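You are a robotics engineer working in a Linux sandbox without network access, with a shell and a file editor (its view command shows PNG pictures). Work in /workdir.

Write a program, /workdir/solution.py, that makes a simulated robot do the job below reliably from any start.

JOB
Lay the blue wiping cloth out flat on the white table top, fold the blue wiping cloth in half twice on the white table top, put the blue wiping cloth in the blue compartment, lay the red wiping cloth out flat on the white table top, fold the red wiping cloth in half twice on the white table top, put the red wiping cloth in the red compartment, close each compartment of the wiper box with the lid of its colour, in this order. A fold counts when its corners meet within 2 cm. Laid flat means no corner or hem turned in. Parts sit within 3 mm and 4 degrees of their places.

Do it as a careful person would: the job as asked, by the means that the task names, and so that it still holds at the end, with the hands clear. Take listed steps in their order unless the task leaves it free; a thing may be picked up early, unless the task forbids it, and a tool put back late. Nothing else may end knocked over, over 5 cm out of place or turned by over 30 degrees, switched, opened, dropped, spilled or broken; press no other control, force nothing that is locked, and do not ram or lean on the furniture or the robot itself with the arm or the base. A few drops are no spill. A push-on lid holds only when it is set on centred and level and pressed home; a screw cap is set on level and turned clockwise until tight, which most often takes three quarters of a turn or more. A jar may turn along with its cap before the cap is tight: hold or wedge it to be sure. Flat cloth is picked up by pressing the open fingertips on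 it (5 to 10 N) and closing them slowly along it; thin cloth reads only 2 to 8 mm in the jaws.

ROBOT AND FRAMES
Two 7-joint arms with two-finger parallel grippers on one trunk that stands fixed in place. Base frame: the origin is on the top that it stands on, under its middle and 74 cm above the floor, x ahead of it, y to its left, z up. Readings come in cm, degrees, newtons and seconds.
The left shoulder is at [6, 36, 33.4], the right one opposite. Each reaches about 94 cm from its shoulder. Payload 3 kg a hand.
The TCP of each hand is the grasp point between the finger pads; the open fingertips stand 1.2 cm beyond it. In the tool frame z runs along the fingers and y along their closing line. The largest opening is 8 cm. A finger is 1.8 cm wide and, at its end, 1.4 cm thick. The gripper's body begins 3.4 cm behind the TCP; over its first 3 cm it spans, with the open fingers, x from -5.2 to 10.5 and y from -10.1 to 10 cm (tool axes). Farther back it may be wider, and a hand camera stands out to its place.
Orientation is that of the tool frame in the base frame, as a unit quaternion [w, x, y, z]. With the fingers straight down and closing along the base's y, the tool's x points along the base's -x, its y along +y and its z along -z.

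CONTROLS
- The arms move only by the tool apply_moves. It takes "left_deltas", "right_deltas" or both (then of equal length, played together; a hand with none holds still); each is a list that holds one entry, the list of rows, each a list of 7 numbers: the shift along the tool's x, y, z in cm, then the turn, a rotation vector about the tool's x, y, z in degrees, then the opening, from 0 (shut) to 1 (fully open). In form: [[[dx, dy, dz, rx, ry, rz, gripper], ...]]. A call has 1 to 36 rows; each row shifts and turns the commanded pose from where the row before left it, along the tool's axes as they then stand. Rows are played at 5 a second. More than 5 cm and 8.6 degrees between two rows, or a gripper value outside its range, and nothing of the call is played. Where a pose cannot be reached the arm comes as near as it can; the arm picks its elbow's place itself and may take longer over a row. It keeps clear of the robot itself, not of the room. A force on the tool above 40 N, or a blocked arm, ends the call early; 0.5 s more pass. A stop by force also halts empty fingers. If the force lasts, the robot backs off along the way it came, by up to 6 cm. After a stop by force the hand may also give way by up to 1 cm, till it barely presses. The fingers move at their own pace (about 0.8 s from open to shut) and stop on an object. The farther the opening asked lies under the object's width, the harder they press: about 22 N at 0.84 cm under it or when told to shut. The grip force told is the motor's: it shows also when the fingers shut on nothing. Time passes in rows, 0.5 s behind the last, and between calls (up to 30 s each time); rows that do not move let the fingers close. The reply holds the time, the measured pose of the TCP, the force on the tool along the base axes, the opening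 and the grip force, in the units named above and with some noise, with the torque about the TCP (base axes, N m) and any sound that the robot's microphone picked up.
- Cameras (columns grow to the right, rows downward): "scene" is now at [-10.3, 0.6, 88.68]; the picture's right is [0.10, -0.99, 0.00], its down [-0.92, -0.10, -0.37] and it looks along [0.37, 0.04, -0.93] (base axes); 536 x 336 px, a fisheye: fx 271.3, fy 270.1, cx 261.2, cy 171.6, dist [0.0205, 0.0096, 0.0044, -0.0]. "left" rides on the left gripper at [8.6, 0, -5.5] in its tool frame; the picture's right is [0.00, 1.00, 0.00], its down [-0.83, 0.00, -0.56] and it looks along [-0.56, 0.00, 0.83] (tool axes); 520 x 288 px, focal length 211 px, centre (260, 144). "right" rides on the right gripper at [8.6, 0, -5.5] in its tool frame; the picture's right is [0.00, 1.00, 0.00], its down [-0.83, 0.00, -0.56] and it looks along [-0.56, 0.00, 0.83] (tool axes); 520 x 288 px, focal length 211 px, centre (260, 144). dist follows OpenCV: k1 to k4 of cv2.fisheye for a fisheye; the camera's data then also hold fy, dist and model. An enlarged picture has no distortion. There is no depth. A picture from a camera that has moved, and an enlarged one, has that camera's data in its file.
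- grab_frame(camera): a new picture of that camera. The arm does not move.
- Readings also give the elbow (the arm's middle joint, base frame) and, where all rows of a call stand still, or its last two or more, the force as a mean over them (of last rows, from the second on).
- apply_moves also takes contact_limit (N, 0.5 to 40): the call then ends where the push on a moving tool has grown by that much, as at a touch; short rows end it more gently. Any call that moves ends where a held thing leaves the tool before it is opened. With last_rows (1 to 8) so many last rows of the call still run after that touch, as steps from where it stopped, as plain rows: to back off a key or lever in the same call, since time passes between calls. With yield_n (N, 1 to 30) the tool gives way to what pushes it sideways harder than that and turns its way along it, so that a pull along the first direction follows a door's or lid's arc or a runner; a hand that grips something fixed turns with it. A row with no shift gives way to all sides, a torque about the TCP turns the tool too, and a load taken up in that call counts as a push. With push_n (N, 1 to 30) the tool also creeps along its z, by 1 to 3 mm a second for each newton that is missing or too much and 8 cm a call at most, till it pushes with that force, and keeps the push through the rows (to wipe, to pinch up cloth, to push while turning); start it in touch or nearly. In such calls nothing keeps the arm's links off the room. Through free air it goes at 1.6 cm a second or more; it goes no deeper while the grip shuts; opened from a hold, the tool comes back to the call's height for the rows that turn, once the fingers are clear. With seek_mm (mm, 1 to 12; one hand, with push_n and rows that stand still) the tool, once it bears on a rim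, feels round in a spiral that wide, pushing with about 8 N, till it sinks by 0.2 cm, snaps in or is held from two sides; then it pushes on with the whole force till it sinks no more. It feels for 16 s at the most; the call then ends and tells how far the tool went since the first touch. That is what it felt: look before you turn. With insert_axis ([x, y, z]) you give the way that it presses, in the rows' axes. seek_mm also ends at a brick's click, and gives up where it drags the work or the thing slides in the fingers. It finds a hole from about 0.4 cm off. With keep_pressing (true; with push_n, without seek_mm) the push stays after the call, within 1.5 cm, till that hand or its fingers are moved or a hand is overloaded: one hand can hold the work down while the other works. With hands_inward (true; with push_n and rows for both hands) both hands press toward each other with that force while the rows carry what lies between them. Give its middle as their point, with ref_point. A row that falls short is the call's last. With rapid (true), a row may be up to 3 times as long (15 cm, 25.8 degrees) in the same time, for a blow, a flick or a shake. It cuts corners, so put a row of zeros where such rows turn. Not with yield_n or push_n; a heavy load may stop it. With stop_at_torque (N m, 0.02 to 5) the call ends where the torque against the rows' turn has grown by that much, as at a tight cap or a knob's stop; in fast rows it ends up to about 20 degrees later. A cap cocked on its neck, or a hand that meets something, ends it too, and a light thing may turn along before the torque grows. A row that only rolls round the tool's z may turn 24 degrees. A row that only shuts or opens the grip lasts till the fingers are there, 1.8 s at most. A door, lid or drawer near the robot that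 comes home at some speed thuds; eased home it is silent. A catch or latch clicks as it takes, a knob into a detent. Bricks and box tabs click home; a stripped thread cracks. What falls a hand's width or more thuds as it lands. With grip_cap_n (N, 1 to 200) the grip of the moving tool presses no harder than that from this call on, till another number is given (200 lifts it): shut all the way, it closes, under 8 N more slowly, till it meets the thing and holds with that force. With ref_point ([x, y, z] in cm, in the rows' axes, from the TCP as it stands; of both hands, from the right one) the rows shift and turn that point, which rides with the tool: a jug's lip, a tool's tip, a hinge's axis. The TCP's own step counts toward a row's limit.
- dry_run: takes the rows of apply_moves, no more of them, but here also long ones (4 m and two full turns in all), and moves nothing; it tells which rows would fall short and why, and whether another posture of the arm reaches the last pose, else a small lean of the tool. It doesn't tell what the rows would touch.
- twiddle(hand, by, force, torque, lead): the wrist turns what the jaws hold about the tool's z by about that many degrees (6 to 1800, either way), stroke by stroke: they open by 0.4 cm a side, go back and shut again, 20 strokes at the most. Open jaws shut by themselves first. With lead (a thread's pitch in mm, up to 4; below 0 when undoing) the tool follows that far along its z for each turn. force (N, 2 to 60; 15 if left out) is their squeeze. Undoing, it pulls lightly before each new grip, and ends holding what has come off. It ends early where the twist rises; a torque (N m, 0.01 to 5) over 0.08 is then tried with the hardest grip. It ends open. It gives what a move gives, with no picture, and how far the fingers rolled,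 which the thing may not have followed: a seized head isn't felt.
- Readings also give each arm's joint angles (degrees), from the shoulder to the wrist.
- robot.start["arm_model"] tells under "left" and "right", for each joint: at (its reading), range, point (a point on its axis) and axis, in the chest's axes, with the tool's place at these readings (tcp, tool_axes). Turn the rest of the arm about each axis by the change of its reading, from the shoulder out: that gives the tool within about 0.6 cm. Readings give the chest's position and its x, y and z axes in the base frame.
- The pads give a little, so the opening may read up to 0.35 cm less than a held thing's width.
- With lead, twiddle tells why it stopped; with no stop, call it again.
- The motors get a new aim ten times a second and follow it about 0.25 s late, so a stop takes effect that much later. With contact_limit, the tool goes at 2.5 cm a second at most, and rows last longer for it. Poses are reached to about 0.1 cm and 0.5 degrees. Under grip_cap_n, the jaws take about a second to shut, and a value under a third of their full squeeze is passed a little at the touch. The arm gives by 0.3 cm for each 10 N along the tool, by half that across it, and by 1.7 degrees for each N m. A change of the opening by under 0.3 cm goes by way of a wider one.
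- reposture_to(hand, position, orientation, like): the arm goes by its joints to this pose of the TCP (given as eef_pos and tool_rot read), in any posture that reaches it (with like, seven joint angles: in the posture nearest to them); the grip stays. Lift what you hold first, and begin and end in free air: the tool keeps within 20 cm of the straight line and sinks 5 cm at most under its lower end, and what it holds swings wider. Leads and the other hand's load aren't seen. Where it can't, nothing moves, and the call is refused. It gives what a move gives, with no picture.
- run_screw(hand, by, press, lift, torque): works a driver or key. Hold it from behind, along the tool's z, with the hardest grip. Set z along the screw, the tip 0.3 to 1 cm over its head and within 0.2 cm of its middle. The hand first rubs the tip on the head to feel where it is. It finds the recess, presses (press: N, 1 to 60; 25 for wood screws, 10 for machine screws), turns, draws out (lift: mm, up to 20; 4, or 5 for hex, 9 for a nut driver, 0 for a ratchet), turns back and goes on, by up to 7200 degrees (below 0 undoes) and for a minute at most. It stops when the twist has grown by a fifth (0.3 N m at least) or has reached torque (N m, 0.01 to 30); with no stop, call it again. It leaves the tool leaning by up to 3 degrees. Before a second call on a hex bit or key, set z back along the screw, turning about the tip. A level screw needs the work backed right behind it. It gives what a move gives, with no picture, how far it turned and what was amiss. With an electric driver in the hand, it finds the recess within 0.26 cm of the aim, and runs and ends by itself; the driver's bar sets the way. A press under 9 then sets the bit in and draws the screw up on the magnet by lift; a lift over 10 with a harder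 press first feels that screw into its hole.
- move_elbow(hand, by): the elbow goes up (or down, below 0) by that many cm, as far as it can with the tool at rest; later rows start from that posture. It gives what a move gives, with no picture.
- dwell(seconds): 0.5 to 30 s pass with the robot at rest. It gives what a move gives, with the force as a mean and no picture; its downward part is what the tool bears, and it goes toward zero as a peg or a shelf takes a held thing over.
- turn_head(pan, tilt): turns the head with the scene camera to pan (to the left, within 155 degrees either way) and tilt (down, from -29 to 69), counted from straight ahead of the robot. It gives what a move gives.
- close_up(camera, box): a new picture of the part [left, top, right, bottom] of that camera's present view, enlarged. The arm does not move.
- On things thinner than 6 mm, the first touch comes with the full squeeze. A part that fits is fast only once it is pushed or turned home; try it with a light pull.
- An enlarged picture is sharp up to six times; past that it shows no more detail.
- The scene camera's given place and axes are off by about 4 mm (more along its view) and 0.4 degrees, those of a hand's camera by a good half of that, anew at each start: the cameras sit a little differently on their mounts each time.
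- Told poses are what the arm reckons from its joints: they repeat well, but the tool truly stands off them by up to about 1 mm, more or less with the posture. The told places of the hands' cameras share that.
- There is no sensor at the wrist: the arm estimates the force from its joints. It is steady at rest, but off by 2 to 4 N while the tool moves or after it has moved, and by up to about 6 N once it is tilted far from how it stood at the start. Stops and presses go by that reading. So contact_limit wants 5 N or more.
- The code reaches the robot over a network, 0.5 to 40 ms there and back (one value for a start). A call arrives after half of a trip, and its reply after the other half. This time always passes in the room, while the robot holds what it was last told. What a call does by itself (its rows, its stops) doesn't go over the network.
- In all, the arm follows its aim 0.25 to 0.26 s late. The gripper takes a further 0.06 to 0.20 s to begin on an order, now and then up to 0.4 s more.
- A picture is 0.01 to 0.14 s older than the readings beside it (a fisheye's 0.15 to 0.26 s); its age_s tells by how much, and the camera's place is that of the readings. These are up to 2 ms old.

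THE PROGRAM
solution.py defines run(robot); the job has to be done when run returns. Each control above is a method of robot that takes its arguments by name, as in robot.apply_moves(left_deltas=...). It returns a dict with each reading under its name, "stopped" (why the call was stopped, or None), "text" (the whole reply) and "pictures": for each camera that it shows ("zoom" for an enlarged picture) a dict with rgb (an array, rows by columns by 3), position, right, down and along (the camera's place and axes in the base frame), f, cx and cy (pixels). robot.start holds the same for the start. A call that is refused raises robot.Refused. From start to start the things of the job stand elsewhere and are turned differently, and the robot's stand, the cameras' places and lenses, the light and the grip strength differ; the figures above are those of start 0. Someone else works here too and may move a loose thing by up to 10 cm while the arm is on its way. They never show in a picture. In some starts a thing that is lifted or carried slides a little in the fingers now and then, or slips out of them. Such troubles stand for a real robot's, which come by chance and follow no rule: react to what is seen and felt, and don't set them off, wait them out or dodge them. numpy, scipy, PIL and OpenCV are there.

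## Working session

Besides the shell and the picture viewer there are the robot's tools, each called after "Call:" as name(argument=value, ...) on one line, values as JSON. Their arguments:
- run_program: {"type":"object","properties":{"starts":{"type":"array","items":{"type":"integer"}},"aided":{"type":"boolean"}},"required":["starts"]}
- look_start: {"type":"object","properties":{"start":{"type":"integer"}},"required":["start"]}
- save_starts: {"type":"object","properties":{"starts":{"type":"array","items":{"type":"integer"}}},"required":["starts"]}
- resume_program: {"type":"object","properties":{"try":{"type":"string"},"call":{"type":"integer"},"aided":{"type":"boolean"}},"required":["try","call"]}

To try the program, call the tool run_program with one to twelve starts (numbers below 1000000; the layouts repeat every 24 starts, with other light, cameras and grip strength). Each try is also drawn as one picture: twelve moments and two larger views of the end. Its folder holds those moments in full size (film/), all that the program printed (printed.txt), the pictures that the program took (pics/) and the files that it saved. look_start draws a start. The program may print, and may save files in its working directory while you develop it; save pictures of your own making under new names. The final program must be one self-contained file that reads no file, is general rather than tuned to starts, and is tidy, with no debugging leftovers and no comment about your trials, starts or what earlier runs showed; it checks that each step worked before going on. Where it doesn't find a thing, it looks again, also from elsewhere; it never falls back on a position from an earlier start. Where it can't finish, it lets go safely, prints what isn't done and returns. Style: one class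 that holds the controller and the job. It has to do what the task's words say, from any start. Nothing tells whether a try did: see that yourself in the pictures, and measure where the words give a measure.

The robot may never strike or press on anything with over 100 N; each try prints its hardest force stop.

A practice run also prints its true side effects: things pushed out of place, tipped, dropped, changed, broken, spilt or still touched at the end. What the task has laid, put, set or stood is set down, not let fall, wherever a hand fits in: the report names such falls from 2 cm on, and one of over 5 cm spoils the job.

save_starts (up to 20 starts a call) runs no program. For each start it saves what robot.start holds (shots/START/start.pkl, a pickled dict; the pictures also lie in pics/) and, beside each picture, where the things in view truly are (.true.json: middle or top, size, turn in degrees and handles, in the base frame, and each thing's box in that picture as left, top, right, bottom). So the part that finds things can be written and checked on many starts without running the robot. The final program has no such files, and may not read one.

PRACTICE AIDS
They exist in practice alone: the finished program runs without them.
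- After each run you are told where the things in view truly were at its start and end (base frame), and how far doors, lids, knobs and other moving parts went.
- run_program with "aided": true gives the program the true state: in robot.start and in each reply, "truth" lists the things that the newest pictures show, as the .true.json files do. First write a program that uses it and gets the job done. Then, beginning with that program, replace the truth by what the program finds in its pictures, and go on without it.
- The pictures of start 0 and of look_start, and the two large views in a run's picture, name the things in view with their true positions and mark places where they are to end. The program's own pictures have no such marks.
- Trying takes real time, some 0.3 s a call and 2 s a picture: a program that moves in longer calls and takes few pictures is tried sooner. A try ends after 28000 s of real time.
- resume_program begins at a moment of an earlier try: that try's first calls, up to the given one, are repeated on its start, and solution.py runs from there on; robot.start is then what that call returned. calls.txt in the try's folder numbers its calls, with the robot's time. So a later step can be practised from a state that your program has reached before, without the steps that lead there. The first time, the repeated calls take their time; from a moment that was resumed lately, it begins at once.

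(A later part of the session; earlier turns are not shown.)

```bash
cd /workdir && sed -n 330,680p core.py
```

```text
    def facets(self, view):
        """The flat pieces of a cloth, largest first: whole squares of the check that share one lattice."""
        squares = []
        for outline in self.outlines(view, view.plain, 12):
            middle, sides, angle = cv2.minAreaRect(outline)
            if 3.5 < min(sides) and max(sides) < 5.4 and cv2.contourArea(outline) > 0.8 * sides[0] * sides[1]:
                squares.append((np.array(middle), angle))
        facets = []
        while squares:
            found = [(*squares.pop(), (0, 0))]
            for middle, angle, cell in found:
                for turn, (di, dj) in enumerate(WAYS):
                    expected = middle + CELL * heading(angle + 90 * turn)
                    for index, (other, other_angle) in enumerate(squares):
                        other_angle = nearest_turn(other_angle, angle, 90)
                        if np.linalg.norm(other - expected) < 0.9 and abs(other_angle - angle) < 12:
                            found.append((squares.pop(index)[0], other_angle, (cell[0] + di, cell[1] + dj)))
                            break
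            middles, angles, cells = (np.array(column) for column in zip(*found))
            seen, ideal = (middles - middles.mean(0)) @ [1, 1j], (cells - cells.mean(0)) @ [1, 1j]
            first = heading(np.angle(seen @ ideal.conj(), deg=True) if len(found) > 1 else angles[0])
            axes = np.array([first, across(first)])
            facets.append(SimpleNamespace(axes=axes, cells=cells, middles=middles,
                                          origin=middles.mean(0) - CELL * cells.mean(0) @ axes))
        return sorted(facets, key=lambda facet: -len(facet.cells))

    def borders_table(self, cloth, middle, outward):
        """Whether bare table lies beyond that side of a square of the check."""
        band = [middle + depth * outward + along * across(outward) for depth in (3.2, 4.2) for along in (-1.5, 0, 1.5)]
        return self.sample(cloth, cloth.mask, np.array(band)).sum() <= 1

    def hems(self, cloth):
        """Stretches of the outline that run along a row of flat squares; free counts the squares that reach it."""
        hems = []
        for facet, way in product(cloth.facets, WAYS):
            outward = way @ facet.axes
            row = facet.middles[facet.cells @ way == (facet.cells @ way).max()]
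            places = (cloth.outline - row.mean(0)) @ np.transpose([outward, across(outward)])
            places = np.roll(places, -np.argmin(np.hypot(places[:, 0] - CELL / 2, 4 * places[:, 1])), 0)
            astray = np.abs(places[:, 0] - places[0, 0]) > 1.6 + 0.12 * np.abs(places[:, 1])
            if 1 < places[0, 0] < 7 and astray.any():
                hems.append(SimpleNamespace(middle=row.mean(0), outward=outward, squares=len(row),
                                            places=places[np.arange(-np.argmax(astray[::-1]), np.argmax(astray))],
                                            free=sum(self.borders_table(cloth, middle, outward) for middle in row)))
        return hems

    def rectangle(self, cloth, cells):
        """Where the largest facet lies if it spans that many squares, and how far the outline strays from that."""
        if not cloth.facets:
            return None
        facet = cloth.facets[0]
        span = np.ptp(facet.cells, axis=0) + 1
        if sorted(span) != sorted(cells):
            return None
        middle = facet.origin + CELL * (facet.cells.min(0) + facet.cells.max(0)) / 2 @ facet.axes
        border = [np.roll([side, along], k) for k in (0, 1) for side in (-1, 1) for along in np.linspace(-1, 1, 31)]
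        border = middle + (border * (span * CELL / 2 - 0.25)) @ facet.axes
        # Hems stand up a little, so the scene camera sees them farther off than the squares.
        depths = np.array([cv2.pointPolygonTest(cloth.outline, tuple(point + 0.3 * AHEAD), True) for point in border])
        return SimpleNamespace(middle=middle, axes=facet.axes[np.argsort(-span)], squares=len(facet.cells),
                               border=border, depths=depths, lack=-depths.min(), excess=depths.max())

    def fits(self, cloth, cells, lack, excess):
        """Whether the cloth lies as a rectangle of that many squares, with its edge no farther in or out than that."""
        shape = self.rectangle(cloth, cells)
        return bool(shape) and shape.squares >= 0.83 * np.prod(cells) and shape.lack < lack and shape.excess < excess

    def read_pad(self, view):
        """The top of a cloth folded twice: a square whose four white lines run on between eight more plain ones."""
        lines = [np.roll([side, along], k) for k in (0, 1) for side in (-2.5, 2.5) for along in np.linspace(-6.3, 6.3, 25)]
        insides = list(product((-5.8, -4, 0, 4, 5.8), repeat=2))
        far_from_lines = cv2.erode(view.plain, disc(1.3 * view.scale))
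        for facet in view.facets:
            for middle in facet.middles:
                if (self.sample(view, far_from_lines, middle + lines @ facet.axes).mean() < 0.05
                        and self.sample(view, view.plain, middle + insides @ facet.axes).mean() > 0.9):
                    return SimpleNamespace(middle=middle, axes=facet.axes, view=view)
        return None

    def neat_pad(self, cloth):
        """The cloth as seen from straight above, if it is folded twice and its layers cover each other; else None."""
        view = self.top_view(self.look_down(cloth.middle), cloth.middle - 12, cloth.middle + 12, 10, 0.9)
        pad = self.read_cloth(view, cloth.colour) and self.read_pad(view)
        if not pad:
            return None
        pad.spine = max(*pad.axes, *-pad.axes, key=lambda axis: axis @ self.held_edge)
        places = (view.outline - pad.middle) @ np.transpose([pad.spine, across(pad.spine)])
        self.extents = np.r_[places.max(0), -places.min(0)]
        # What the upper half has too much at the spine, the lower half lacks at the hems.
        return pad if np.abs(places).max() < 9.2 and places[:, 0].max() < 8.4 else None

    # ------------------------------------------------------------------ handling cloth

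    def grasp_pose(self, hand, xy, closing, yaw_near=None, lean=(0, 0), gap=4):
        """The pose above a pinch that closes along that line, or None where the hand cannot work."""
        yaw = nearest_turn(bearing(closing) - 90, -70 * SIDE[hand] if yaw_near is None else yaw_near, 180)
        body = max((x * heading(yaw) + y * across(heading(yaw)))[1] for x in (-10.5, 5.2) for y in (-10, 10))
        easy = self.easy_lean(hand, xy)
        if (not 19 < np.linalg.norm(xy - SHOULDER[hand]) < 76 or abs(easy @ unit(closing)) > 12
                or xy[0] > self.table_end - 2 or xy[1] + body > self.box_side):
            return None
        return pose(xy, 10, yaw, easy @ heading(yaw) * heading(yaw) + lean, gap)

    def cloth_shift(self, hand, cloth):
        """How well the hand's camera knows the cloth again, and how far off from where the scene camera saw it."""
        xy = self.aim[hand][:2]
        view = self.mark_cloth(self.top_view(self.picture(hand), xy - 7, xy + 6.95, 10, cloth.height), cloth.colour)
        expected = cv2.getRectSubPix(cloth.plain.astype(np.float32), (190, 190), tuple((xy - 0.05 - cloth.low) * 10))
        blurred = [cv2.GaussianBlur(layer.astype(np.float32), (0, 0), 2.5) for layer in (expected, view.plain)]
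        match = cv2.resize(cv2.matchTemplate(*blurred, cv2.TM_CCOEFF_NORMED), (255, 255), interpolation=cv2.INTER_CUBIC)
        _, likeness, _, place = cv2.minMaxLoc(match)
        return likeness, (127 - np.array(place)) / 50

    def pinch(self, grasps, cloth=None, thickness=0.0, force=8, slowly=False, draw=(0, 0)):
        """Press the open fingertips on the cloth and shut them; with a view of it, check and trim the aim first."""
        if not self.travel(grasps):
            return False
        spots = {hand: grasp[:2] for hand, grasp in grasps.items()}
        if cloth:
            sightings = {hand: self.cloth_shift(hand, cloth) for hand in grasps}
            best, shift = max(sightings.values(), key=lambda sighting: sighting[0])
            if best < 0.7 or min(likeness for likeness, _ in sightings.values()) < 0.55:
                return False
            for hand, (likeness, own_shift) in sightings.items():
                closing = across(heading(grasps[hand][3]))
                spots[hand] = spots[hand] + shift + (likeness > 0.9) * (own_shift - shift) @ closing * closing
            self.scene_shift = np.clip(self.scene_shift + 0.5 * shift, -2, 2)
        hover = TOUCH + thickness + 0.8
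        self.move({hand: [pose(xy, hover + 2), pose(z=hover)] for hand, xy in spots.items()}, step=3, hold=1)
        spots = {hand: xy + np.clip(xy - self.position(hand)[:2], -0.3, 0.3) for hand, xy in spots.items()}
        self.press(spots, force)
        self.shut(grasps, slowly, draw)
        self.move({hand: [pose(z=self.position(hand)[2] + 1.5, gap=0)] for hand in grasps})
        return self.holding(grasps)

    def press(self, spots, force):
        """Lower hands that hover just over these spots until each bears on the cloth with about that force."""
        def load(hand):
            give = self.position(hand)[2] - self.aim[hand][2]
            return (give / GIVE + self.state[hand + "_wrist_force"][2]) / 2

        wanted = {hand: force + np.clip(load(hand), -4, 4) for hand in spots}
        steps = {hand: 0.8 if load(hand) < 5 else 0 for hand in spots}
        for _ in range(6):
            self.move({hand: [pose(xy, max(0.8, self.aim[hand][2] - steps[hand]))] for hand, xy in spots.items()}, step=0.3)
            steps = {hand: (wanted[hand] - load(hand)) * GIVE * 1.2 for hand in spots}
            if all(abs(step) < 0.08 for step in steps.values()):
                break

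    def shut(self, hands, slowly, draw):
        """Shut the jaws while the hands go on by draw. Rows at rest wait for the fingers, and take all layers alike."""
        def strokes():
            return int(max(map(self.width, hands)) / (0.4 if any(draw) else 0.65)) + 1

        changes = {hand: pose(draw, 0 if slowly else 0.03, 0, (0, 0), -self.aim[hand][6]) for hand in hands}
        paths = {hand: self.aim[hand] + np.linspace(0, change, strokes() + 1) for hand, change in changes.items()}
        for _ in range(4):
            if self.move({hand: path[-strokes():] for hand, path in paths.items()}):
                break
            for path in paths.values():
                path[:, 2] += 0.05

    def holding(self, hands):
        return all(self.width(hand) > EMPTY for hand in hands)

    def let_go(self):
        """Set whatever the hands still hold down on the work place, and open them."""
        shut = [hand for hand in HANDS if self.aim[hand][6] < 1]
        if not shut:
            return
        if any(self.holding([hand]) and self.aim[hand][2] > 7 for hand in shut):
            shift = (self.table_end - 20, self.lane) - np.mean([self.aim[hand][:2] for hand in shut], 0)
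            self.move({hand: [pose(self.aim[hand][:2] + shift), pose(z=5)] for hand in shut}, step=3)
        self.move({hand: [pose(gap=6), pose(z=max(self.aim[hand][2], 10))] for hand in shut})

    def lead_pair(self, stations, splay=0, **options):
        """Lead both hands, as far apart as they are, through poses of their middle; at a yaw of 0 they stand abreast."""
        apart = self.aim["left"][:2] - self.aim["right"][:2]
        half = np.linalg.norm(apart) / 2 - 0.05
        paths = {hand: [] for hand in HANDS}
        for station, hand in product(stations, HANDS):
            outward = SIDE[hand] * across(heading(station[3]))
            yaw = self.aim[hand][3] + station[3] - bearing(-across(apart))
            paths[hand].append(pose(station[:2] + half * outward, station[2], yaw, station[4:6] + splay * outward, station[6]))
        return self.move(paths, **options)

    def carry_pair(self, goal, splay=0):
        """Lift what both hands hold and carry it, evenly taut, to that pose of their middle."""
        start = (self.aim["left"] + self.aim["right"]) / 2
        start[3] = bearing(across(self.aim["right"][:2] - self.aim["left"][:2]))
        stations = np.linspace(start, goal, 7)
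        stations[:, :2] = start[:2] + np.linspace(0, 1, 7)[:, None] ** 1.5 * (goal - start)[:2]
        stations[:, 2] = np.interp(range(7), [0, 4], [start[2], goal[2]])
        return self.lead_pair(stations[1:], splay, hold=3) and self.holding(HANDS)

    def release_pair(self, station, way, splay):
        """Open both hands and move them on, so that the rear fingers stroke the pinched edge flat; then lift them."""
        self.held_edge = way
        lean = min(0, 1.5 * station[4:6] @ way) * way
        stations = [pose(station[:2] + ahead * way, station[2] + rise, station[3], lean + share * (station[4:6] - lean), 3.2)
                    for ahead, rise, share in ((0.5, 0, 1), (3, -0.2, 0.4), (6, -0.3, 0), (5, 5, 0), (-8, 8, 0))]
        return self.lead_pair(stations[:3], splay, step=1.3) and self.lead_pair(stations[3:], splay)

    def draw_in(self, length, height, y, splay=0, turn=0):
        """Let that length of cloth hang just past the table's far edge and draw it in: the edge wipes its hems out."""
        edge = np.array([self.table_end, y])
        if not self.carry_pair(pose(edge + 4 * AHEAD, length + 3.5, 0, (-10, 0), 0), splay):
            return False
        ramp = ((4, 0.65 * length), (-0.1 * length, 0.4 * length), (-0.5 * length, height + 0.08 * length))
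        stations = [pose(edge + x * AHEAD, z, 0, (-20, 0), 0) for x, z in ramp]
        if turn:
            pivot = edge - (length - 2) * AHEAD - 14 * LEFT
            stations += [pose(pivot + 14 * across(heading(yaw)), height, yaw, -20 * heading(yaw), 0)
                         for yaw in np.linspace(0, turn, 5)]
            stations += [stations[-1] + pose(-6 * heading(turn), 0, 0, (0, 0), 0)]
        else:       # near the trunk the wrists have to lean away from it
            stations += [pose(edge - (length + 4) * AHEAD, height, 0, (np.interp(length, [13, 27], [-20, 8]), 0), 0)]
        return self.lead_pair(stations, splay, step=2.5) and self.release_pair(stations[-1], -heading(turn), splay)

    @staticmethod
    def arm_room(right, left):
        """How near either hand comes to the line from the other shoulder to its hand."""
        shares = np.linspace(0, 1, 40)[:, None]
        return min(np.linalg.norm(SHOULDER[hand] + shares * (own - SHOULDER[hand]) - other, axis=1).min()
                   for hand, own, other in (("right", right, left), ("left", left, right)))

    def hem_plan(self, hem):
        """Pinches for both hands on a hem, as clear of its ends as there is room; None if there is too little."""
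        outs, alongs = hem.places.T
        for inset in (4.7, 3.5, 2.3):
            ends = [np.argmin(np.abs(alongs - end) - 0.2 * outs) for end in (alongs.min() + inset, alongs.max() - inset)]
            spots = [hem.middle + (min(outs[end], 2.3 if hem.free else 7) - 0.9) * hem.outward
                     + alongs[end] * across(hem.outward) for end in ends]
            right, left = max(spots, spots[::-1], key=lambda pair: self.arm_room(*pair))
            room, along = self.arm_room(right, left), unit(left - right)
            splay = np.clip(2 * (21 - room), 0, 15)
            yaw = nearest_turn(bearing(along), 90, 360)
            grasps = {hand: self.grasp_pose(hand, xy, hem.outward, yaw - 90 - 90 * SIDE[hand], SIDE[hand] * splay * along)
                      for hand, xy in zip(HANDS, (right, left))}
            needed = 12 if along[1] > 0.5 and right[0] + left[0] > 72 else 13.8
            if room > needed and all(grasp is not None for grasp in grasps.values()):
                worth = np.ptp(alongs) + hem.squares + 2 * hem.free + 2 * along[1] - 6 * hem.outward @ self.held_edge
                return SimpleNamespace(grasps=grasps, splay=splay, worth=worth)
        return None

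    def tip_grasp(self, hand, cloth, origin, least=0):
        """A pinch behind the tip that lies farthest from the origin, by choice a sharp and flat one; or None."""
        choices = []
        for tip in cv2.convexHull(cv2.approxPolyDP(cloth.outline, 1.0, True))[:, 0]:
            ring = tip + 4 * heading(np.arange(0, 360, 5)).T
            covered = ring[self.sample(cloth, cloth.mask, ring) > 0]
            if len(covered) < 6:
                continue
            inward = unit(covered.mean(0) - tip)
            spot = tip + 3.2 * inward
            # Cloth rises between the fingers best when they close along its weave.
            weave = [axis for facet in cloth.facets for axis in facet.axes
                     if np.linalg.norm(facet.middles - spot, axis=1).min() < 2]
            closing = max(weave, key=lambda axis: abs(axis @ across(inward)), default=across(inward))
            grasp = self.grasp_pose(hand, spot, closing, self.outward_yaw(hand, inward))
            if grasp is not None and np.linalg.norm(spot - origin) > least:
                worth = np.linalg.norm(tip - origin) + 4 * bool(weave) - 0.12 * max(18, len(covered))
                choices.append((worth + 2 * self.chance.random(), grasp))
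        return max(choices, key=lambda choice: choice[0], default=(0, None))[1]

    @staticmethod
    def outward_yaw(hand, inward):
        """The yaw that has the hand's camera over the tip of the cloth, as far as the wrist turns."""
        return -SIDE[hand] * np.clip(nearest_turn(-SIDE[hand] * bearing(inward), 70, 360), 20, 120)

    def pinch_tip(self, hand, cloth, origin, least=0):
        """Pinch a tip of the cloth, and try it again with wider jaws if they come up empty."""
        grasp = self.tip_grasp(hand, cloth, origin, least)
        return grasp is not None and any(self.pinch({hand: np.r_[grasp[:6], gap]}, thickness=0.2) for gap in (4, 5.5))

    def open_up(self, cloth):
        """Trail the cloth out from one of its tips; unless that frees a hem, spread it between this tip and its tail."""
        if not self.pinch_tip("right", cloth, cloth.middle + 3 * self.held_edge):
            return False
        end = np.array([self.table_end - 16, self.lane - 25])
        trail = [pose(end + before * LEFT, height) for before, height in TRAIL]
        hang = [pose(np.maximum(self.aim["right"][:2], (44, -np.inf)), 20, lean=(0, 0)),
                pose(end + 25 * LEFT, 43, 90), pose(trail[0][:2], 41)]
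        if not (self.move({"right": hang}, step=4, hold=4) and self.move({"right": trail}, step=3.5)):
            return False
        self.held_edge = -LEFT
        cloth = self.find_cloth(cloth.colour)
        if not cloth or any(hem.free > 2 and self.hem_plan(hem) for hem in self.hems(cloth)):
            return True
        if not self.pinch_tip("left", cloth, end, 15):
            return False
        apart = np.linalg.norm(self.aim["left"][:2] - end)
        return self.draw_in(np.interp(apart, [25, 35], [27, 21]), 2.8, self.lane + 1)

    def stroke(self, cloth):
        """Stroke outward over each place where the edge of a nearly flat cloth is turned in."""
        square, done = self.rectangle(cloth, (6, 6)), []
        for depth, point in sorted(zip(square.depths, square.border), key=lambda entry: entry[0]):
            if depth > -1.2 or any(np.linalg.norm(point - other) < 8 for other in done):
                continue
            done.append(point)
            outward = unit(point - square.middle)
            hand = min(HANDS, key=lambda hand: abs(np.linalg.norm(point - SHOULDER[hand]) - 50))
            start = self.grasp_pose(hand, point - min(16, 5 - 2 * depth) * outward, across(outward), gap=0)
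            if start is not None and self.travel({hand: start}):
                self.move({hand: [pose(z=TOUCH + 1)]})
                self.move({hand: [pose(z=TOUCH + 0.2), pose(point + outward), pose(z=3)]}, step=0.8)
            self.park()
        return bool(done)

    def corner_stands_up(self, cloth):
        """Look from beyond it at the far right corner, which both folds leave on top with nothing to weigh it down."""
        square = self.rectangle(cloth, (6, 6))
        corner = max(square.border, key=lambda point: point @ (AHEAD - LEFT))
        outward = unit(corner - square.middle)
        self.move({"right": self.arc("right", pose(corner + 7 * outward, 15, bearing(-outward), (0, 0), 8), 15)}, hold=2)
        seen = self.read_cloth(self.top_view(self.picture("right"), corner - 12, corner + 12, 10), cloth.colour)
        if not seen or not seen.facets:
            return False
        inner = corner - 10.25 * outward
        inner = min(seen.facets[0].middles, key=lambda middle: np.linalg.norm(middle - inner))
        self.shortfall = 10.25 - ((seen.outline - inner) @ outward).max()
        return self.shortfall > 1.7

    def clear_work_place(self, colour, cloth):
        """Set the other cloth aside if it is in the way and there is room; tell whether anything was tried."""
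        outline = self.rough_outline(colour)
        aside = np.array([self.table_end - 17, self.lane - 42])
        if outline is None or not ((outline[:, 0] > 18) & (outline[:, 1] > self.lane - 26)).any():
            return False
        if cloth.outline[:, 1].min() < self.lane - 31 or cloth.middle[1] < self.lane - 12:
            return False
        spot = outline.mean(0)
        spot = SHOULDER["right"] + unit(spot - SHOULDER["right"]) * max(21, np.linalg.norm(spot - SHOULDER["right"]))
        if self.pinch({"right": self.grasp_pose("right", spot, across(spot - SHOULDER["right"]), 40, gap=7)}, thickness=0.4, force=3):
            via = SHOULDER["right"] + 24 * AHEAD
            self.move({"right": [pose(z=12), pose(via, 14, 0, self.easy_lean("right", via) * 1.2),
                                 pose(aside + 4 * AHEAD, 14, lean=(0, 0)), pose(aside, 5)]})
        return True

    def smooth(self, cloth, afresh, misses):
        """Spread the cloth from a hem, by choice the one across from the last; else open it up."""
        plans = list(filter(None, map(self.hem_plan, self.hems(cloth))))
        if not plans or afresh:
            return self.open_up(cloth)
        plan = max(plans, key=lambda plan: plan.worth + (5 + 10 * misses) * self.chance.random())
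        return self.pinch(plan.grasps, cloth) and self.draw_in(27, 2.4, self.lane + 1, plan.splay)

    def fold(self, cloth, layers):
        """Lift the cloth by both ends of its middle line and lay the two hanging halves down together."""
```

```bash
cd /workdir && sed -n 680,1100p core.py; cat dev.py
```

```text
        """Lift the cloth by both ends of its middle line and lay the two hanging halves down together."""
        if layers == 1:
            shape = self.rectangle(cloth, (6, 6))
            crease, reach, gap, splay = max(shape.axes, key=lambda axis: abs(axis[1])), 13.2, 3.8, 0
        else:
            shape = self.rectangle(cloth, (6, 3))
            crease, reach, gap, splay = shape.axes[1], 6.1, 5.4, 16
        crease = crease * np.sign(crease[1])
        grasps = {hand: self.grasp_pose(hand, shape.middle + reach * SIDE[hand] * crease, across(crease),
                                        bearing(crease) - 90 - 90 * SIDE[hand], splay * SIDE[hand] * crease, gap)
                  for hand in HANDS}
        if any(grasp is None for grasp in grasps.values()) or self.arm_room(*(grasps[hand][:2] for hand in HANDS)) < 11:
            return False
        if not self.pinch(grasps, cloth, 0.2 * (layers - 1), 6 + 2 * layers, slowly=True):
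            return False
        if layers == 1:     # the strip is turned so that both hands reach its own middle line
            return self.draw_in(13, 2.6, self.lane + 6, turn=45)
        return self.draw_in(13, 3, self.lane, splay)

    def stow(self, pad):
        """Take the folded cloth by its spine and draw it, always borne from below, over the wall into its compartment."""
        seat, spine = self.find_seat(pad.view.colour), pad.spine
        if not seat:
            return False
        lean = np.linalg.norm(self.easy_lean("left", seat.middle))
        grasp = self.grasp_pose("left", pad.middle + 6.2 * spine, spine, bearing(-across(spine)), -lean * across(spine), 4.8)
        if grasp is None or not self.pinch({"left": grasp}, pad.view, 0.4 + lean / 100, draw=-2.4 * spine):
            return False
        way = across(heading(seat.angle))
        turn = [pose(pad.middle + 4.5 * heading(yaw + 90) + 8 * share * way, 5, yaw, lean * heading(yaw))
                for share, yaw in np.linspace((0, grasp[3]), (1, seat.angle), 5)]
        arrived = self.move({"left": turn + [pose(seat.middle + ahead * way, z) for ahead, z in STOW_LAY]}, step=1.6)
        self.held_edge = heading(self.aim["left"][3] + 90)
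        return arrived and self.move({"left": [pose(gap=2.5), pose(), pose(z=12)]}, step=1.5)

    def lies_stowed(self, colour):
        """Whether the folded cloth lies clear of the walls of its compartment, with no hem slipped out from under it."""
        camera = self.look_down(self.seats[colour].middle)
        seat = self.read_seat(camera, self.seats[colour])
        if not seat:
            return False
        view = self.top_view(camera, seat.middle - 11, seat.middle + 11, 10, 1.3)
        pad = self.read_cloth(view, colour) and self.read_pad(view)
        if not pad:
            return False
        walls = np.transpose([heading(seat.angle), heading(seat.angle + 90)])
        bright = view.image.min(2)
        white = np.argwhere((bright > 1.95 * np.median(bright[view.plain > 0])).T) / view.scale + view.low
        white = white[np.abs((white - seat.middle) @ walls).max(1) < OPENING / 2 + 0.6]
        corners = pad.middle + 7.5 * (WAYS + np.roll(WAYS, 1, 0)) @ pad.axes
        self.extents = [np.percentile(np.abs((white - pad.middle) @ pad.axes.T), 99.95), np.abs((corners - seat.middle) @ walls).max()]
        return self.extents[0] < 9.3 and self.extents[1] < OPENING / 2 + 1.3

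    def fetch_back(self, colour):
        """Lift a cloth that has come undone out of its compartment and bring it back to the work place."""
        seat = self.seats[colour]
        lean = np.linalg.norm(self.easy_lean("left", seat.middle))
        spot = seat.middle - 2 * self.chance.random() * LEFT
        grasp = pose(spot, 12, seat.angle - 40, 1.2 * lean * heading(seat.angle - 40), 6)
        if self.pinch({"left": grasp}, thickness=0.5 + lean / 100):
            self.move({"left": [pose(z=15), pose(spot + 8 * AHEAD, 40, lean=(20, 0)),
                                pose((self.table_end - 20, self.lane), lean=(0, 0))]}, step=2.5)

    # ------------------------------------------------------------------ box and lids

    def fit_square(self, view, layer, middle, angle, side, edges=(0, 90, 180, 270)):
        """Settle a square onto the edges where a layer falls off outward; None unless they are all there."""
        turns, alongs = (grid.ravel() for grid in np.meshgrid(edges, np.linspace(-7, 7, 11), indexing="ij"))
        for reach in (2.5, 1.0, 0.5):
            outward, sideways = heading(angle + turns).T, heading(angle + turns + 90).T
            depths = np.arange(-reach, reach, 0.025)
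            points = middle + (side / 2 + depths[:, None, None]) * outward + alongs[:, None] * sideways
            profiles = np.mean([self.sample(view, layer, points + slide * sideways) for slide in np.arange(-0.6, 0.7, 0.1)], 0)
            falls = profiles[:-8] - profiles[8:]
            offsets = depths[falls.argmax(0) + 4]
            effects = np.c_[outward, -np.radians(alongs), np.full(len(turns), 0.5)]
            change = np.zeros(4)
            for tolerance in (2, 1, 0.5, 0.25, 0.12, 0.06, 0.06):
                weights = 1 / np.hypot(tolerance, offsets - effects @ change)
                change = np.linalg.lstsq(effects * weights[:, None], offsets * weights, rcond=None)[0]
            middle, angle, side = middle + change[:2], angle + change[2], side + change[3]
        seen = (np.abs(offsets - effects @ change) < 0.2) & (falls.max(0) > 0.04)
        seen = seen.reshape(len(edges), -1).mean(1).min()
        return SimpleNamespace(middle=middle, angle=angle, side=side, seen=seen) if seen > 0.5 else None

    def look_down(self, xy, z=21, yaw=0):
        """A picture of the left hand's camera from straight above that point."""
        self.move({"left": self.arc("left", pose(xy + 4 * heading(yaw), z, yaw, 34 * heading(yaw), 8), 15)}, hold=2)
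        return self.picture("left")

    def read_seat(self, camera, guess):
        """The opening of a compartment, which is darker than its rim."""
        view = self.top_view(camera, guess.middle - 14, guess.middle + 14, 20, RIM)
        seat = self.fit_square(view, -view.image.min(2), guess.middle, guess.angle, OPENING)
        return seat if seat and abs(seat.side - OPENING) < 0.6 else None

    def squares_in_sight(self, camera, colour, height):
        """Rough places of the squares of that colour: a lid, turned as its dark handle is, or a compartment."""
        view = self.top_view(camera, (0, self.lane + 10), (self.table_end + 10, self.lane + 100), 5, height)
        bright, tint = view.image.max(2), self.tint(view, colour)
        centre = (np.argwhere(disc(51)) - 25) / 5
        squares = []
        for outline in self.outlines(view, self.painted(view, colour, 0.15), 150):
            middle, sides, angle = cv2.minAreaRect(outline)
            levels = self.sample(view, bright, middle + centre)
            handle = centre[(levels < 0.8 * np.median(levels)) & (self.sample(view, tint, middle + centre) < 0.12)]
            has_handle = len(handle) > 80
            bar = bearing(np.linalg.eigh(np.cov(handle.T))[1][:, 1]) if has_handle else 0
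            if 16 < min(sides) and max(sides) < 25:
                squares.append(SimpleNamespace(middle=np.array(middle), angle=nearest_turn(angle, bar, 90),
                                               side=np.mean(sides), has_handle=has_handle))
        return squares

    def search(self, colour, has_handle):
        """Look over the box and what lies beside it, from one place after the other."""
        for x, y in ((36, 24), (28, 38), (46, 36), (36, 8)):
            camera = self.look_down(np.array([x, self.box_side + y]), 38)
            yield from (square for square in self.squares_in_sight(camera, colour, 1) if square.has_handle == has_handle)

    def find_seat(self, colour):
        """The exact place of an open compartment, or None."""
        for guess in chain([self.seats[colour]], self.search(colour, False)):
            seat = self.read_seat(self.look_down(guess.middle), guess)
            if seat:
                self.seats[colour] = seat
                return seat
        return None

    def calibrate(self):
        """See one compartment from opposite turns of the hand: what differs is the error of its camera."""
        for hand in HANDS:
            self.centre_camera(hand)
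        seat = self.find_seat("blue")
        cameras = [self.look_down(seat.middle, yaw=yaw) for yaw in (90, -90)] if seat else []
        seen = [self.read_seat(camera, seat) for camera in cameras]
        if seen and all(seen):
            error = (seen[1].middle - seen[0].middle) / 2
            nearer = (cameras[0]["position"][2] - RIM) * (1 - 2 * OPENING / (seen[0].side + seen[1].side))
            self.hand_errors["left"] += [error @ cameras[0]["right"][:2], error @ cameras[0]["down"][:2], nearer]

    def read_lid(self, camera, colour, guess, height, edges=(0, 90, 180, 270)):
        """The exact place of a lid, with the height of its plate from how large it looks."""
        view = self.top_view(camera, guess.middle - 15, guess.middle + 15, 20, height)
        chroma = view.image[..., 2 * (colour == "blue")] - view.image[..., 1]
        lid = self.fit_square(view, chroma, guess.middle, guess.angle, guess.side, edges)
        if lid:
            place = camera["position"] + (np.r_[lid.middle, height] - camera["position"]) * LID / lid.side
            lid.middle, lid.top, lid.colour = place[:2], place[2], colour
        return lid

    def find_lid(self, colour, near=None):
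        """A lid as seen from straight above it, or None."""
        for guess in chain(filter(None, [near]), self.search(colour, True)):
            above = guess.middle
            for _ in range(3):
                camera = self.look_down(above)
                lids = [square for square in self.squares_in_sight(camera, colour, 3) if square.has_handle]
                if not lids:
                    break
                lid = self.read_lid(camera, colour, lids[0], 3)
                if lid and np.linalg.norm(lid.middle - above) < 3:
                    return lid
                above = lids[0].middle
        return None

    @staticmethod
    def lid_grip(place, top, gap):
        """The pose on the handle of a lid at that place; the wrist leans along the handle, away from the shoulder."""
        yaw = nearest_turn(place.angle, bearing(place.middle - SHOULDER["left"]) - 5, 180)
        return pose(place.middle, top + 1.95, yaw, 28 * heading(yaw), gap)

    def held_lid(self, colour):
        """Where the lid in the hand is, by the three edges that the hand's camera sees; None if it is not there."""
        aim = self.aim["left"]
        guess = SimpleNamespace(middle=aim[:2], angle=aim[3], side=LID)
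        if not 1 < self.width("left") < 2.5:
            return None
        return self.read_lid(self.picture("left"), colour, guess, aim[2] - 1.95, edges=(90, 180, 270))

    def move_lid(self, lid, place, top):
        """Take a lid by its handle, trim it over that place, press it down there lightly and let it go."""
        if (self.travel({"left": self.lid_grip(lid, lid.top + 5, 5)}, 15)
                and self.move({"left": [self.lid_grip(lid, lid.top, 5)]}, step=2, contact_limit=12)
                and self.move({"left": [pose(gap=0)]}) and self.held_lid(lid.colour)):
            self.move({"left": self.arc("left", self.lid_grip(place, RIM + 4, 0), RIM + 6.5)}, step=2.5)
            self.move({"left": [self.lid_grip(place, top + 2, 0)]}, step=1.5, hold=1, contact_limit=12)
            held = self.held_lid(lid.colour)
            trim = place.middle - held.middle if held else 0
            self.move({"left": [pose(place.middle + trim, top + 3.4), pose(z=top + 1.55)]}, step=0.25, contact_limit=10)
        self.move({"left": [pose(gap=5), pose(), pose(z=15)]}, step=2.5)

    def close(self, colour):
        """Set the lid on its compartment until it is seen to sit there, centred and home."""
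        for _ in range(9):
            lid = self.find_lid(colour, self.lids.get(colour))
            if not lid:
                return False
            if lid.top < 3:
                self.lid_rests.setdefault(colour, lid)
                place, top = self.find_seat(colour), SEATED
                lid = self.find_lid(colour, lid)
            elif np.linalg.norm(lid.middle - self.seats[colour].middle) < 0.25 and abs(lid.top - SEATED) < 0.25:
                return True
            else:           # it sits badly and hides its seat, so it goes back to the table first
                place, top = self.lid_rests.get(colour), LID_TOP
            if not lid or not place:
                return False
            self.move_lid(lid, place, top)
            self.lids[colour] = place
        return False

    # ------------------------------------------------------------------ the job

    def put_away(self, colour, other):
        """Look at the cloth and take the step that its shape calls for, until it lies in its compartment."""
        misses = clearings = spreads = turn_overs = 0
        folds, stroked = self.folds0, False       # a shape counts as folded only if the steps before have led to it
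        self.held_edge = LEFT
        for _ in range(self.rounds):
            self.park()
            cloth = self.find_cloth(colour)
            if not cloth:
                if misses > 4:
                    return False
                self.fetch_back(colour)
                misses, folds = misses + 1, 0
                continue
            if other and clearings < 4 and self.clear_work_place(other, cloth):
                clearings += 1
                continue
            stuck = misses % 4 == 3
            flat = not stuck and self.fits(cloth, (6, 6), 1.75 if stroked else 1.35, 2.0)
            stroked = not flat and not stroked and self.fits(cloth, (6, 6), 2.3, 2.0) and self.stroke(cloth)
            if stroked:
                continue
            if flat and turn_overs < 2 and self.corner_stands_up(cloth):
                flat, turn_overs = False, turn_overs + 1
            pad = folds == 2 and not stuck and cloth.area < 280 and self.neat_pad(cloth)
            if pad:
                worked = self.stow(pad)
                if worked and self.lies_stowed(colour):
                    return True
            elif folds and not stuck and self.fits(cloth, (6, 3), 1.5, 1.4):
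                worked, folds = self.fold(cloth, 2), 2
            elif flat:
                worked, folds = self.fold(cloth, 1), 1
            else:
                self.park()
                spreads = 0 if cloth.area > 600 else spreads + 1
                worked, folds = self.smooth(cloth, stuck or spreads % 5 == 4, misses % 4), 0
            misses = 0 if worked else misses + 1
        return False

    def get_ready(self):
        """Clear the view, find the box and true up the hand cameras."""
        self.park()
        for pan in (0, 25, -15, 45):
            self.call("turn_head", pan=pan, tilt=58)
            if self.survey():
                self.calibrate()
                return True
        return False

    def run(self):
        steps = [("find the wiper box", self.get_ready),
                 ("flatten, fold and put away the blue cloth", self.put_away, "blue", "red"),
                 ("flatten, fold and put away the red cloth", self.put_away, "red", None),
                 ("close the blue compartment", self.close, "blue"),
                 ("close the red compartment", self.close, "red"),
                 ("see that the blue lid still sits", self.close, "blue")]
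        try:
            while steps and steps[0][1](*steps[0][2:]):
                steps.pop(0)
        except self.robot.Refused as refusal:
            print("The robot refused a move:", refusal)
        self.park()
        for name, *_ in steps:
            print("Not done:", name)


def run(robot):
    WiperJob(robot).run()

import time, pickle, os, traceback
def R(x, n=1):
    return str(np.round(np.asarray(x, float), n).tolist()).replace(' ', '')
class Dev(WiperJob):
    rounds = 40; cap = 1e9; folds0 = 0; extents = shortfall = 0
    def __init__(s, robot):
        s.lf = open('log.txt', 'w'); s.t0 = time.time(); s.n = 0; s.k = 0; s.truth = {}
        if 'left_eef_pos' not in robot.start: robot.start.update(robot.dwell(seconds=0.5))
        super().__init__(robot)
    def log(s, *a): print('[%d %.0f|%.0f]' % (s.k, s.state['time_s'], time.time() - s.t0), *a, file=s.lf, flush=True)
    def call(s, control, **a):
        s.k += 1
        if s.state['time_s'] > s.cap: raise TimeoutError
        try: r = super().call(control, **a)
        except s.robot.Refused as e: s.log('>> REFUSED', control, e); raise
        if isinstance(r.get('truth'), list): s.truth.update({t['name']: t for t in r['truth']})
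        if control in ('apply_moves', 'reposture_to'):
            for h in HANDS:
                if h + '_deltas' in a or a.get('hand') == h:
                    s.log(control[:3], h[0], R(r[h + '_eef_pos'], 2), 'F', R(r[h + '_wrist_force'], 0), 'w', r[h + '_gripper_width'], 'q', R(r[h + '_joint angles'], 0).replace('.0', ''))
            if r['stopped']: s.log('>> STOP', r['stopped'][:90])
            for l in r['text'].split('\n'):
                if 'reach' in l or 'sound' in l or 'heard' in l: s.log('>> !', l[:200])
        return r
    def tru(s, colour):
        t = s.truth.get(colour + ' wiping cloth')
        if not t: return ''
        c = np.array(t['own_corners']); d = np.sort(np.linalg.norm(c[:, None] - c, axis=2), 1)
        return 'open %.2f top %.1f pair %.1f all %.1f %s' % (t['lies_open'], t['top_z'], d[:, 1].max(), d.max(), R(c))
    def save(s, view, name, marks=()):
        im = np.clip(view.image * 190, 0, 255).astype(np.uint8)
        for p, c in marks: cv2.circle(im, tuple(int(v) for v in (np.asarray(p)[:2] - view.low) * view.scale), 4, c, -1)
        s.n += 1; cv2.imwrite('v%02d_%s.png' % (s.n, name), im.transpose(1, 0, 2)[::-1, ::-1, ::-1])
    def find_cloth(s, colour):
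        c = super().find_cloth(colour)
        if c:
            t = s.truth.get(colour + ' wiping cloth')
            s.save(c, 'c%d' % s.k, [(m, (0, 255, 0)) for f in c.facets for m in f.middles] + [(p, (255, 0, 255)) for p in (t['own_corners'] if t else [])])
            q = [(k, s.rectangle(c, k)) for k in ((6, 6), (6, 3), (3, 3))]
            s.log('>> see v%02d' % s.n, 'area %.0f' % c.area, [len(f.cells) for f in c.facets], *['%s lack %.1f exc %.1f' % (k, r.lack, r.excess) for k, r in q if r], s.tru(colour))
        return c
    def cloth_shift(s, hand, cloth):
        r = super().cloth_shift(hand, cloth); s.log('> shift', hand, R(r[1], 2), '%.2f' % r[0]); return r
    def pinch(s, grasps, *a, **k):
        r = super().pinch(grasps, *a, **k); s.log('>> pinch', r, *['%s %s w%.2f' % (h[0], R(g[[0, 1, 3]], 0).replace('.0', ''), s.width(h)) for h, g in grasps.items()]); return r
    def survey(s):
        r = super().survey(); s.log('> survey' if r else '> NO survey', s.seats and s.box_side, s.table_end); return r
    def tt(s, n):
        t = s.truth.get(n); return '%s %s yaw %s tilt %s' % (n, R(t.get('centre', t.get('top'))), t['yaw'], t.get('tilt')) if t else ''
    def read_seat(s, camera, guess):
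        r = super().read_seat(camera, guess); s.log('>> seat', r and R([*r.middle, r.angle, r.side], 2), s.tt('wiper box')); return r
    def read_lid(s, camera, colour, *a, **k):
        r = super().read_lid(camera, colour, *a, **k); s.log('>> lid', r and R([*r.middle, r.angle, r.top], 2), s.tt(colour + ' lid'), s.tt('wiper box')); return r
    def calibrate(s):
        super().calibrate(); s.log('>> calib', R(list(s.hand_errors.values()), 2))
    def lies_stowed(s, colour):
        s.extents = 0; r = super().lies_stowed(colour)
        s.save(s.top_view(s.state['pictures']['left'], s.seats[colour].middle - 13, s.seats[colour].middle + 13, 10, 1.2), 'box%d' % s.k); s.log('>> inbox', r, R(s.extents), s.tru(colour))
        return r
    def stroke(s, q): s.log('>> stroke'); return super().stroke(q)
    def fetch_back(s, c): s.log('>> fetch'); return super().fetch_back(c)
    folding = None
    def corners(s): return np.array(s.truth[s.folding + ' wiping cloth']['own_corners'])
    def fold(s, c, n):
        s.log('>> fold%d' % n); s.folds0 = 0
        if s.truth: s.folding = c.colour; s.c0 = s.corners()
        try: return super().fold(c, n)
        finally: s.folding = None
    def carry_pair(s, *a):
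        if s.folding:
            cr = unit(s.position('left')[:2] - s.position('right')[:2]); m = (s.position('left') + s.position('right'))[:2] / 2
            s.log('> drawn', R((s.c0[:, :2] - m) @ across(cr)), R((s.c0[:, :2] - m) @ cr), R((s.corners()[:, :2] - m) @ across(cr)), R((s.corners()[:, :2] - m) @ cr))
        r = super().carry_pair(*a)
        if s.folding: s.log('> hang', s.width('right'), s.width('left'), R(s.corners()))
        return r
    def neat_pad(s, c):
        s.extents = 0; r = super().neat_pad(c); s.save(s.top_view(s.state['pictures']['left'], c.middle - 12, c.middle + 12, 10, 0.9), 'pad%d' % s.k)
        s.log('>> pad', bool(r), R(s.extents), s.tru(c.colour)); return r
    def corner_stands_up(s, c):
        s.shortfall = -9; r = super().corner_stands_up(c); t = s.truth.get(c.colour + ' wiping cloth')
        s.log('>> ev cor%.1f' % s.shortfall + ('(%.1f)' % max(t['own_corners'], key=lambda p: p[0] - p[1])[2] if t else '')); return r
    def clear_work_place(s, *a):
        r = super().clear_work_place(*a)
        if r: s.log('>> ev clr')
        return r
    def move_lid(s, lid, *a): s.log('>> ev lid'); return super().move_lid(lid, *a)
    def close(s, c):
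        r = super().close(c); s.log('>> ev %s%s@%.0f' % (c, 'OK' if r else 'FAIL', s.state['time_s'])); return r
    film = False
    def snap(s, h):
        u = s.project(s.scene, s.position(h) - [0, 4, 3]); z = s.call('close_up', camera='scene', box=[int(u[0] - 50), int(u[1] - 42), int(u[0] + 50), int(u[1] + 42)])['pictures']['zoom']
        s.n += 1; cv2.imwrite('z%02d.png' % s.n, z['rgb'][:, :, ::-1]); s.log('>> held', R(s.position(h)), s.width(h), s.tru(s.film))
    def move(s, paths, *a, **k):
        r = super().move(paths, *a, **k)
        h = list(paths)[-1]
        if s.film and s.aim[h][6] < 1 and len(paths[h]) > 1: s.snap(h)
        return r
def run(robot):
    P = dict(gap=5.6, reach=6.1, F=10, rows=8, splay=16, off=0, film=0, wait=True, end=True, up=0); P.update(dict(gap=7.2,rows=12,film=4))
    s = Dev(robot); s.park(); s.survey(); col = P.get('col', 'blue'); c = s.find_cloth(col); q = s.rectangle(c, (6, 3))
    for h in HANDS: s.centre_camera(h)
    crease = q.axes[1] * np.sign(q.axes[1][1]); L = across(crease)
    C0 = lambda: np.array(s.truth[col + ' wiping cloth']['own_corners'])
    order = np.argsort(C0()[:, :2] @ L); C = lambda: C0()[order]
    c0 = C(); splay = P['splay']; shots = []
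    s.log('>> P', P, 'z', R(c0[:, 2], 2))
    g = {h: s.grasp_pose(h, q.middle + P['reach'] * SIDE[h] * crease + P['off'] * L, L, bearing(crease) - 90 - 90 * SIDE[h], splay * SIDE[h] * crease, P['gap']) for h in HANDS}
    s.travel(g); sh = {h: s.cloth_shift(h, c)[1] for h in HANDS}; m = np.mean(list(sh.values()), 0)
    sp = {h: g[h][:2] + m + (sh[h] - m) @ L * L for h in HANDS}
    s.move({h: [pose(sp[h], 5), pose(z=2.4)] for h in HANDS}, step=3, hold=1)
    sp = {h: 2 * sp[h] - s.position(h)[:2] for h in HANDS}
    def rep(n):
        if P['film']:
            col_ = []
            for h in HANDS:
                z = s.call('close_up', camera=h, box=[185, 165, 335, 275])['pictures']['zoom']['rgb']; col_.append(cv2.resize(z, (300, 220), interpolation=cv2.INTER_AREA))
            shots.append(np.vstack(col_)); cv2.imwrite('shots.png', np.hstack(shots)[:, :, ::-1])
        s.log('>>', n, s.width('right'), s.width('left'), 'drawn', R((C() - c0)[:, :2] @ L), 'side', R((C() - c0)[:, :2] @ crease), 'F', *[R(s.state[h + '_wrist_force'], 0) for h in HANDS], 'z', R([s.position(h)[2] for h in HANDS], 2))
    s.press(sp, P['F']); s.log('>> aim', *[R([(s.position(h)[:2] - c0[:, :2].mean(0)) @ L, (s.position(h)[:2] - c0[:, :2].mean(0)) @ crease], 2) for h in HANDS]); rep('pressed')
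    gaps = np.linspace(P['gap'], 0, P['rows'] + 1)[1:]
    for part in np.array_split(gaps, P['film'] or 1):
        s.move({h: [pose(z=s.aim[h][2] + (0 if P['wait'] else 0.005 * i), gap=v) for i, v in enumerate(part, 1)] for h in HANDS}); rep('closed')
    s.move({h: [pose(z=3.1)] for h in HANDS}); rep('lifted')
    if P['end']:
        s.draw_in(13, 3, s.lane, splay); X = C(); X[:, :2] -= X[:, :2].mean(0)
        s.log('>> end xy %.1f' % np.linalg.norm(X[:, None, :2] - X[:, :2], axis=2).max(), R(X))
```

```bash
cd /workdir && python3 tools/sm.py 040; cat tools/sm.py | head -50; ls runs | tail -30; nproc; free -g
```

```text
0: 25 r 28 l 59 r 59 H 05:F1.3 st 06:F1.4 H 07:F1.7 st 08:F1.5 H 09:F0.8 fold1 H 10:S1.0/0.5(0.5) fold2_5.6 H[1.05,.43] 11:P1.2/1.6(5.2) l BOXT(5.3)@302 16 r 22 31 r 34 l 17:P1.0/8.4(32.7) r 30 l 38 r 37 l 44 H 83 !force267 Hx 23:F6.5 !force285 H !reach292 24:F1.6 st 25:F1.0 fold1 H
1: 22 r 22 l 37 r 37 r 23 l 32 r 22 l 37 r 22 l 39 r 21 l 45 rx r 19 l 33 !left176 r 27 l 37 r 18 l 53 H !reach226 86 !force241 H !reach245 38 !left259 H !reach265 21:S1.9/1.9(5.0) H 22:F2.5 st
2: 21 r 21 r 35 l 35 r 22 l 36 r 22 l 38 r 31 l 44 H !reach135 11:F1.6 st 12:F1.4 H 13:F1.7 st 14:F1.2 H 15:F1.7 st 16:F1.0 fold1 H 17:S0.9/0.3(1.2) fold2_5.2 H[.25,.43] 24 r 22 l 34 rx r 25 l 60 H 23:F1.9 st
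3: 24 r 34 l 54 r 54 H !reach61 74 H !reach77 06:F0.9 fold1 H 07:S1.0/0.6(0.4) fold2_5.6 H[.33,.39] 08:P0.9/0.8(2.1) l BOXF(1.6)@274 FETCH l 20 r 28 l 39 r 29 l 46 !left201 H !reach207 15:F2.8 H !reach223 16:F1.5 st 17:F1.0 fold1 H 18:S0.8/0.5(2.1) fold2_4.8 H[.15,.24] 19:P2.7/4.2(15.0) r 38 l 21:F15.5 H
4: 25 r 29 l 38 r 38 r 17 l 28 r 18 l 31 r 22 l 38 H 11:F1.6 st 12:F1.5 H 13:F1.5 st 14:F1.3 !left201 H 15:F1.0 fold1 H !reach221 16:S0.8/0.3(0.5) fold2_4.8 H[.29,.23] 17:P1.3/2.3(6.7) r 34 l 36 r 33 l 47 H !reach296 79
5: 23 rx r 22 l 47 r 47 r 37 l 44 r 31 l 53 r 22 !reach116 l 58 r 32 l 41 r 28 l 34 r 28 l 40 r 29 l 37 r 28 l 33 r 31 l 35 r 30 l 33 r
7: 22 r 29 l 75 r 75 H !reach59 80 !force74 H !reach81 06:F1.2 fold1 H 07:S0.7/0.4(1.4) fold2_5.2 H[.27,.38] 26 r 23 l 37 r 33 l 53 r 37 l 59 !left195 r 41 l 64 H !reach227 17:F1.4 st 18:F1.3 H 19:F1.4 st 20:F0.8 fold1 H !reach272 21:S0.7/0.5(1.3) fold2_5.6 H[.68,.34] 26 r 16 24
9: 25 r 28 l 40 r 40 r 31 l 37 !left81 H !reach87 72 H !reach103 08:F1.3 st 09:F0.9 fold1 !force127 !force128 !force130 H 10:S1.0/0.5(2.1) !left147 !left149 Hx 11:S1.1/0.4(2.1) H !reach165 53 r 30 l 14:S2.4/6.9(16.1) H 15:F2.5 st 16:F2.3 H 17:F2.6 H 18:F1.6 st 19:F1.4 H 20:F2.2 st
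12: 25 !left19 r 27 l 33 r 33 r 28 l 06:S2.2/8.4(23.2) H 07:F2.0 st 08:F1.8 H 09:F1.1 fold1 H 10:S0.8/0.4(0.6) fold2_5.2 H[.32,.86] 11:P0.8/0.7(2.4) r 31 l 26 r 39 l 73 H 16:F3.0 H !reach220 17:F1.8 st 18:F1.1 fold1 H 19:S1.4/0.5(0.8) H 20:F2.7 H 21:F1.5 st 22:F1.5
14: 22 r 30 l 69 r 69 r 42 lx l 48 Hx 52 r 36 l 48 r 37 l 41 r 37 l 42 r 35 l 38 r 37 l 36 r 36 l 37 r 21 l 30 r 23 !left278 l 23 r 21
18: 22 r 30 l 41 r 41 r 37 l 06:P1.3/5.1(29.0) r 40 l 68 r 24 lx l 36 r 40 l 45 H !reach161 13:F1.5 st 14:F1.6 H !reach189 15:F1.3 st 16:F1.1 fold1 H 17:S0.8/0.3(0.5) fold2_5.2 !force223 H 18:P0.8/0.7(2.2) l BOXT(1.8)@537 19 r 33 l 44 r 28 l
21: 27 r 32 l 41 r 41 H 05:F3.8 H 06:F1.5 st 07:F1.0 fold1 H 08:S1.0/0.3(2.0) fold2_5.2 H[.30,.89] 09:P0.7/0.4(2.6) l BOXT(6.0)@285 26 r 32 l 13:P2.6/4.6(28.3) r 16 l 25 r 16 l 22 r 24 l 42 r 27 l 44 Hx 44 rx rx r 23
#!/usr/bin/env python3
# sm.py RUN [starts]: one compact line of events per start
import sys,glob,re
run=sys.argv[1]
for d in sorted(glob.glob(f'/workdir/runs/{run}_*'),key=lambda d:int(d.split('start')[1])):
    if len(sys.argv)>2 and d.split('start')[1] not in sys.argv[2:]: continue
    o=[]
    for l in open(d+'/log.txt'):
        if '>> see' in l:
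            v=re.search(r'v(\d+) area (\d+)',l); m=re.search(r'\((\d), (\d)\) lack (\S+) exc (\S+)',l); t=re.search(r'pair (\S+) all (\S+)',l)
            if m and m[2]=='6': o.append(f'{v[1]}:F{m[3]}')
            elif m and float(m[3])<3: o.append(f"{v[1]}:{'S' if m[1]=='6' else 'P'}{m[3]}/{m[4]}"+(f"({t[1] if m[1]=='6' else t[2]})" if t else ''))
            else: o.append(str(round(int(v[2])/8.4)))
        elif '>> pinch' in l:
            w=re.findall(r' w(\S+)',l); k='H' if len(w)==2 else l.split()[5]
            o.append((k if 'True' in l else k+'x')+('['+','.join(x.lstrip('0') for x in w)+']' if o and o[-1].startswith('fold2') else ''))
        elif '>> fold' in l: o.append('_'.join(l.split()[3:]))
        elif '>> stroke' in l: o.append('st')
        elif '>> fetch' in l: o.append('FETCH')
        elif '>> inbox' in l or '>> pad' in l: t=re.search(r'all (\S+)',l); o.append(('BOX' if 'inbox' in l else 'PAD')+l.split()[4][0]+(f'({t[1]})' if t else '')+('@'+l.split()[1].split('|')[0] if 'inbox' in l else ''))
        elif 'STOP' in l: o.append('!'+('force' if 'force' in l else 'left' if 'left the' in l else 'block' if 'block' in l else 'touch')+l.split()[0][1:])
        elif '>> !' in l: o.append('!'+('reach' if 'reach' in l else 'snd')+l.split()[0][1:])
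        elif 'REFUSED' in l: o.append('!REF')
        elif '>> ev' in l: o.append('_'.join(l.split()[4:]))
    print(d.split('start')[1]+':',' '.join(o))
030_start4
030_start7
030_start9
031_start4
032_start7
033_start7
034_start7
035_start7
036_start7
037_start7
038_start7
039_start7
040_start0
040_start1
040_start12
040_start14
040_start18
040_start2
040_start21
040_start3
040_start4
040_start5
040_start7
040_start9
041_start3
042_start3
043_start3
044_start3
045_start3
046_start3
2
               total        used        free      shared  buff/cache   available
Mem:               3           0           3           0           0           3
Swap:              0           0           0
```

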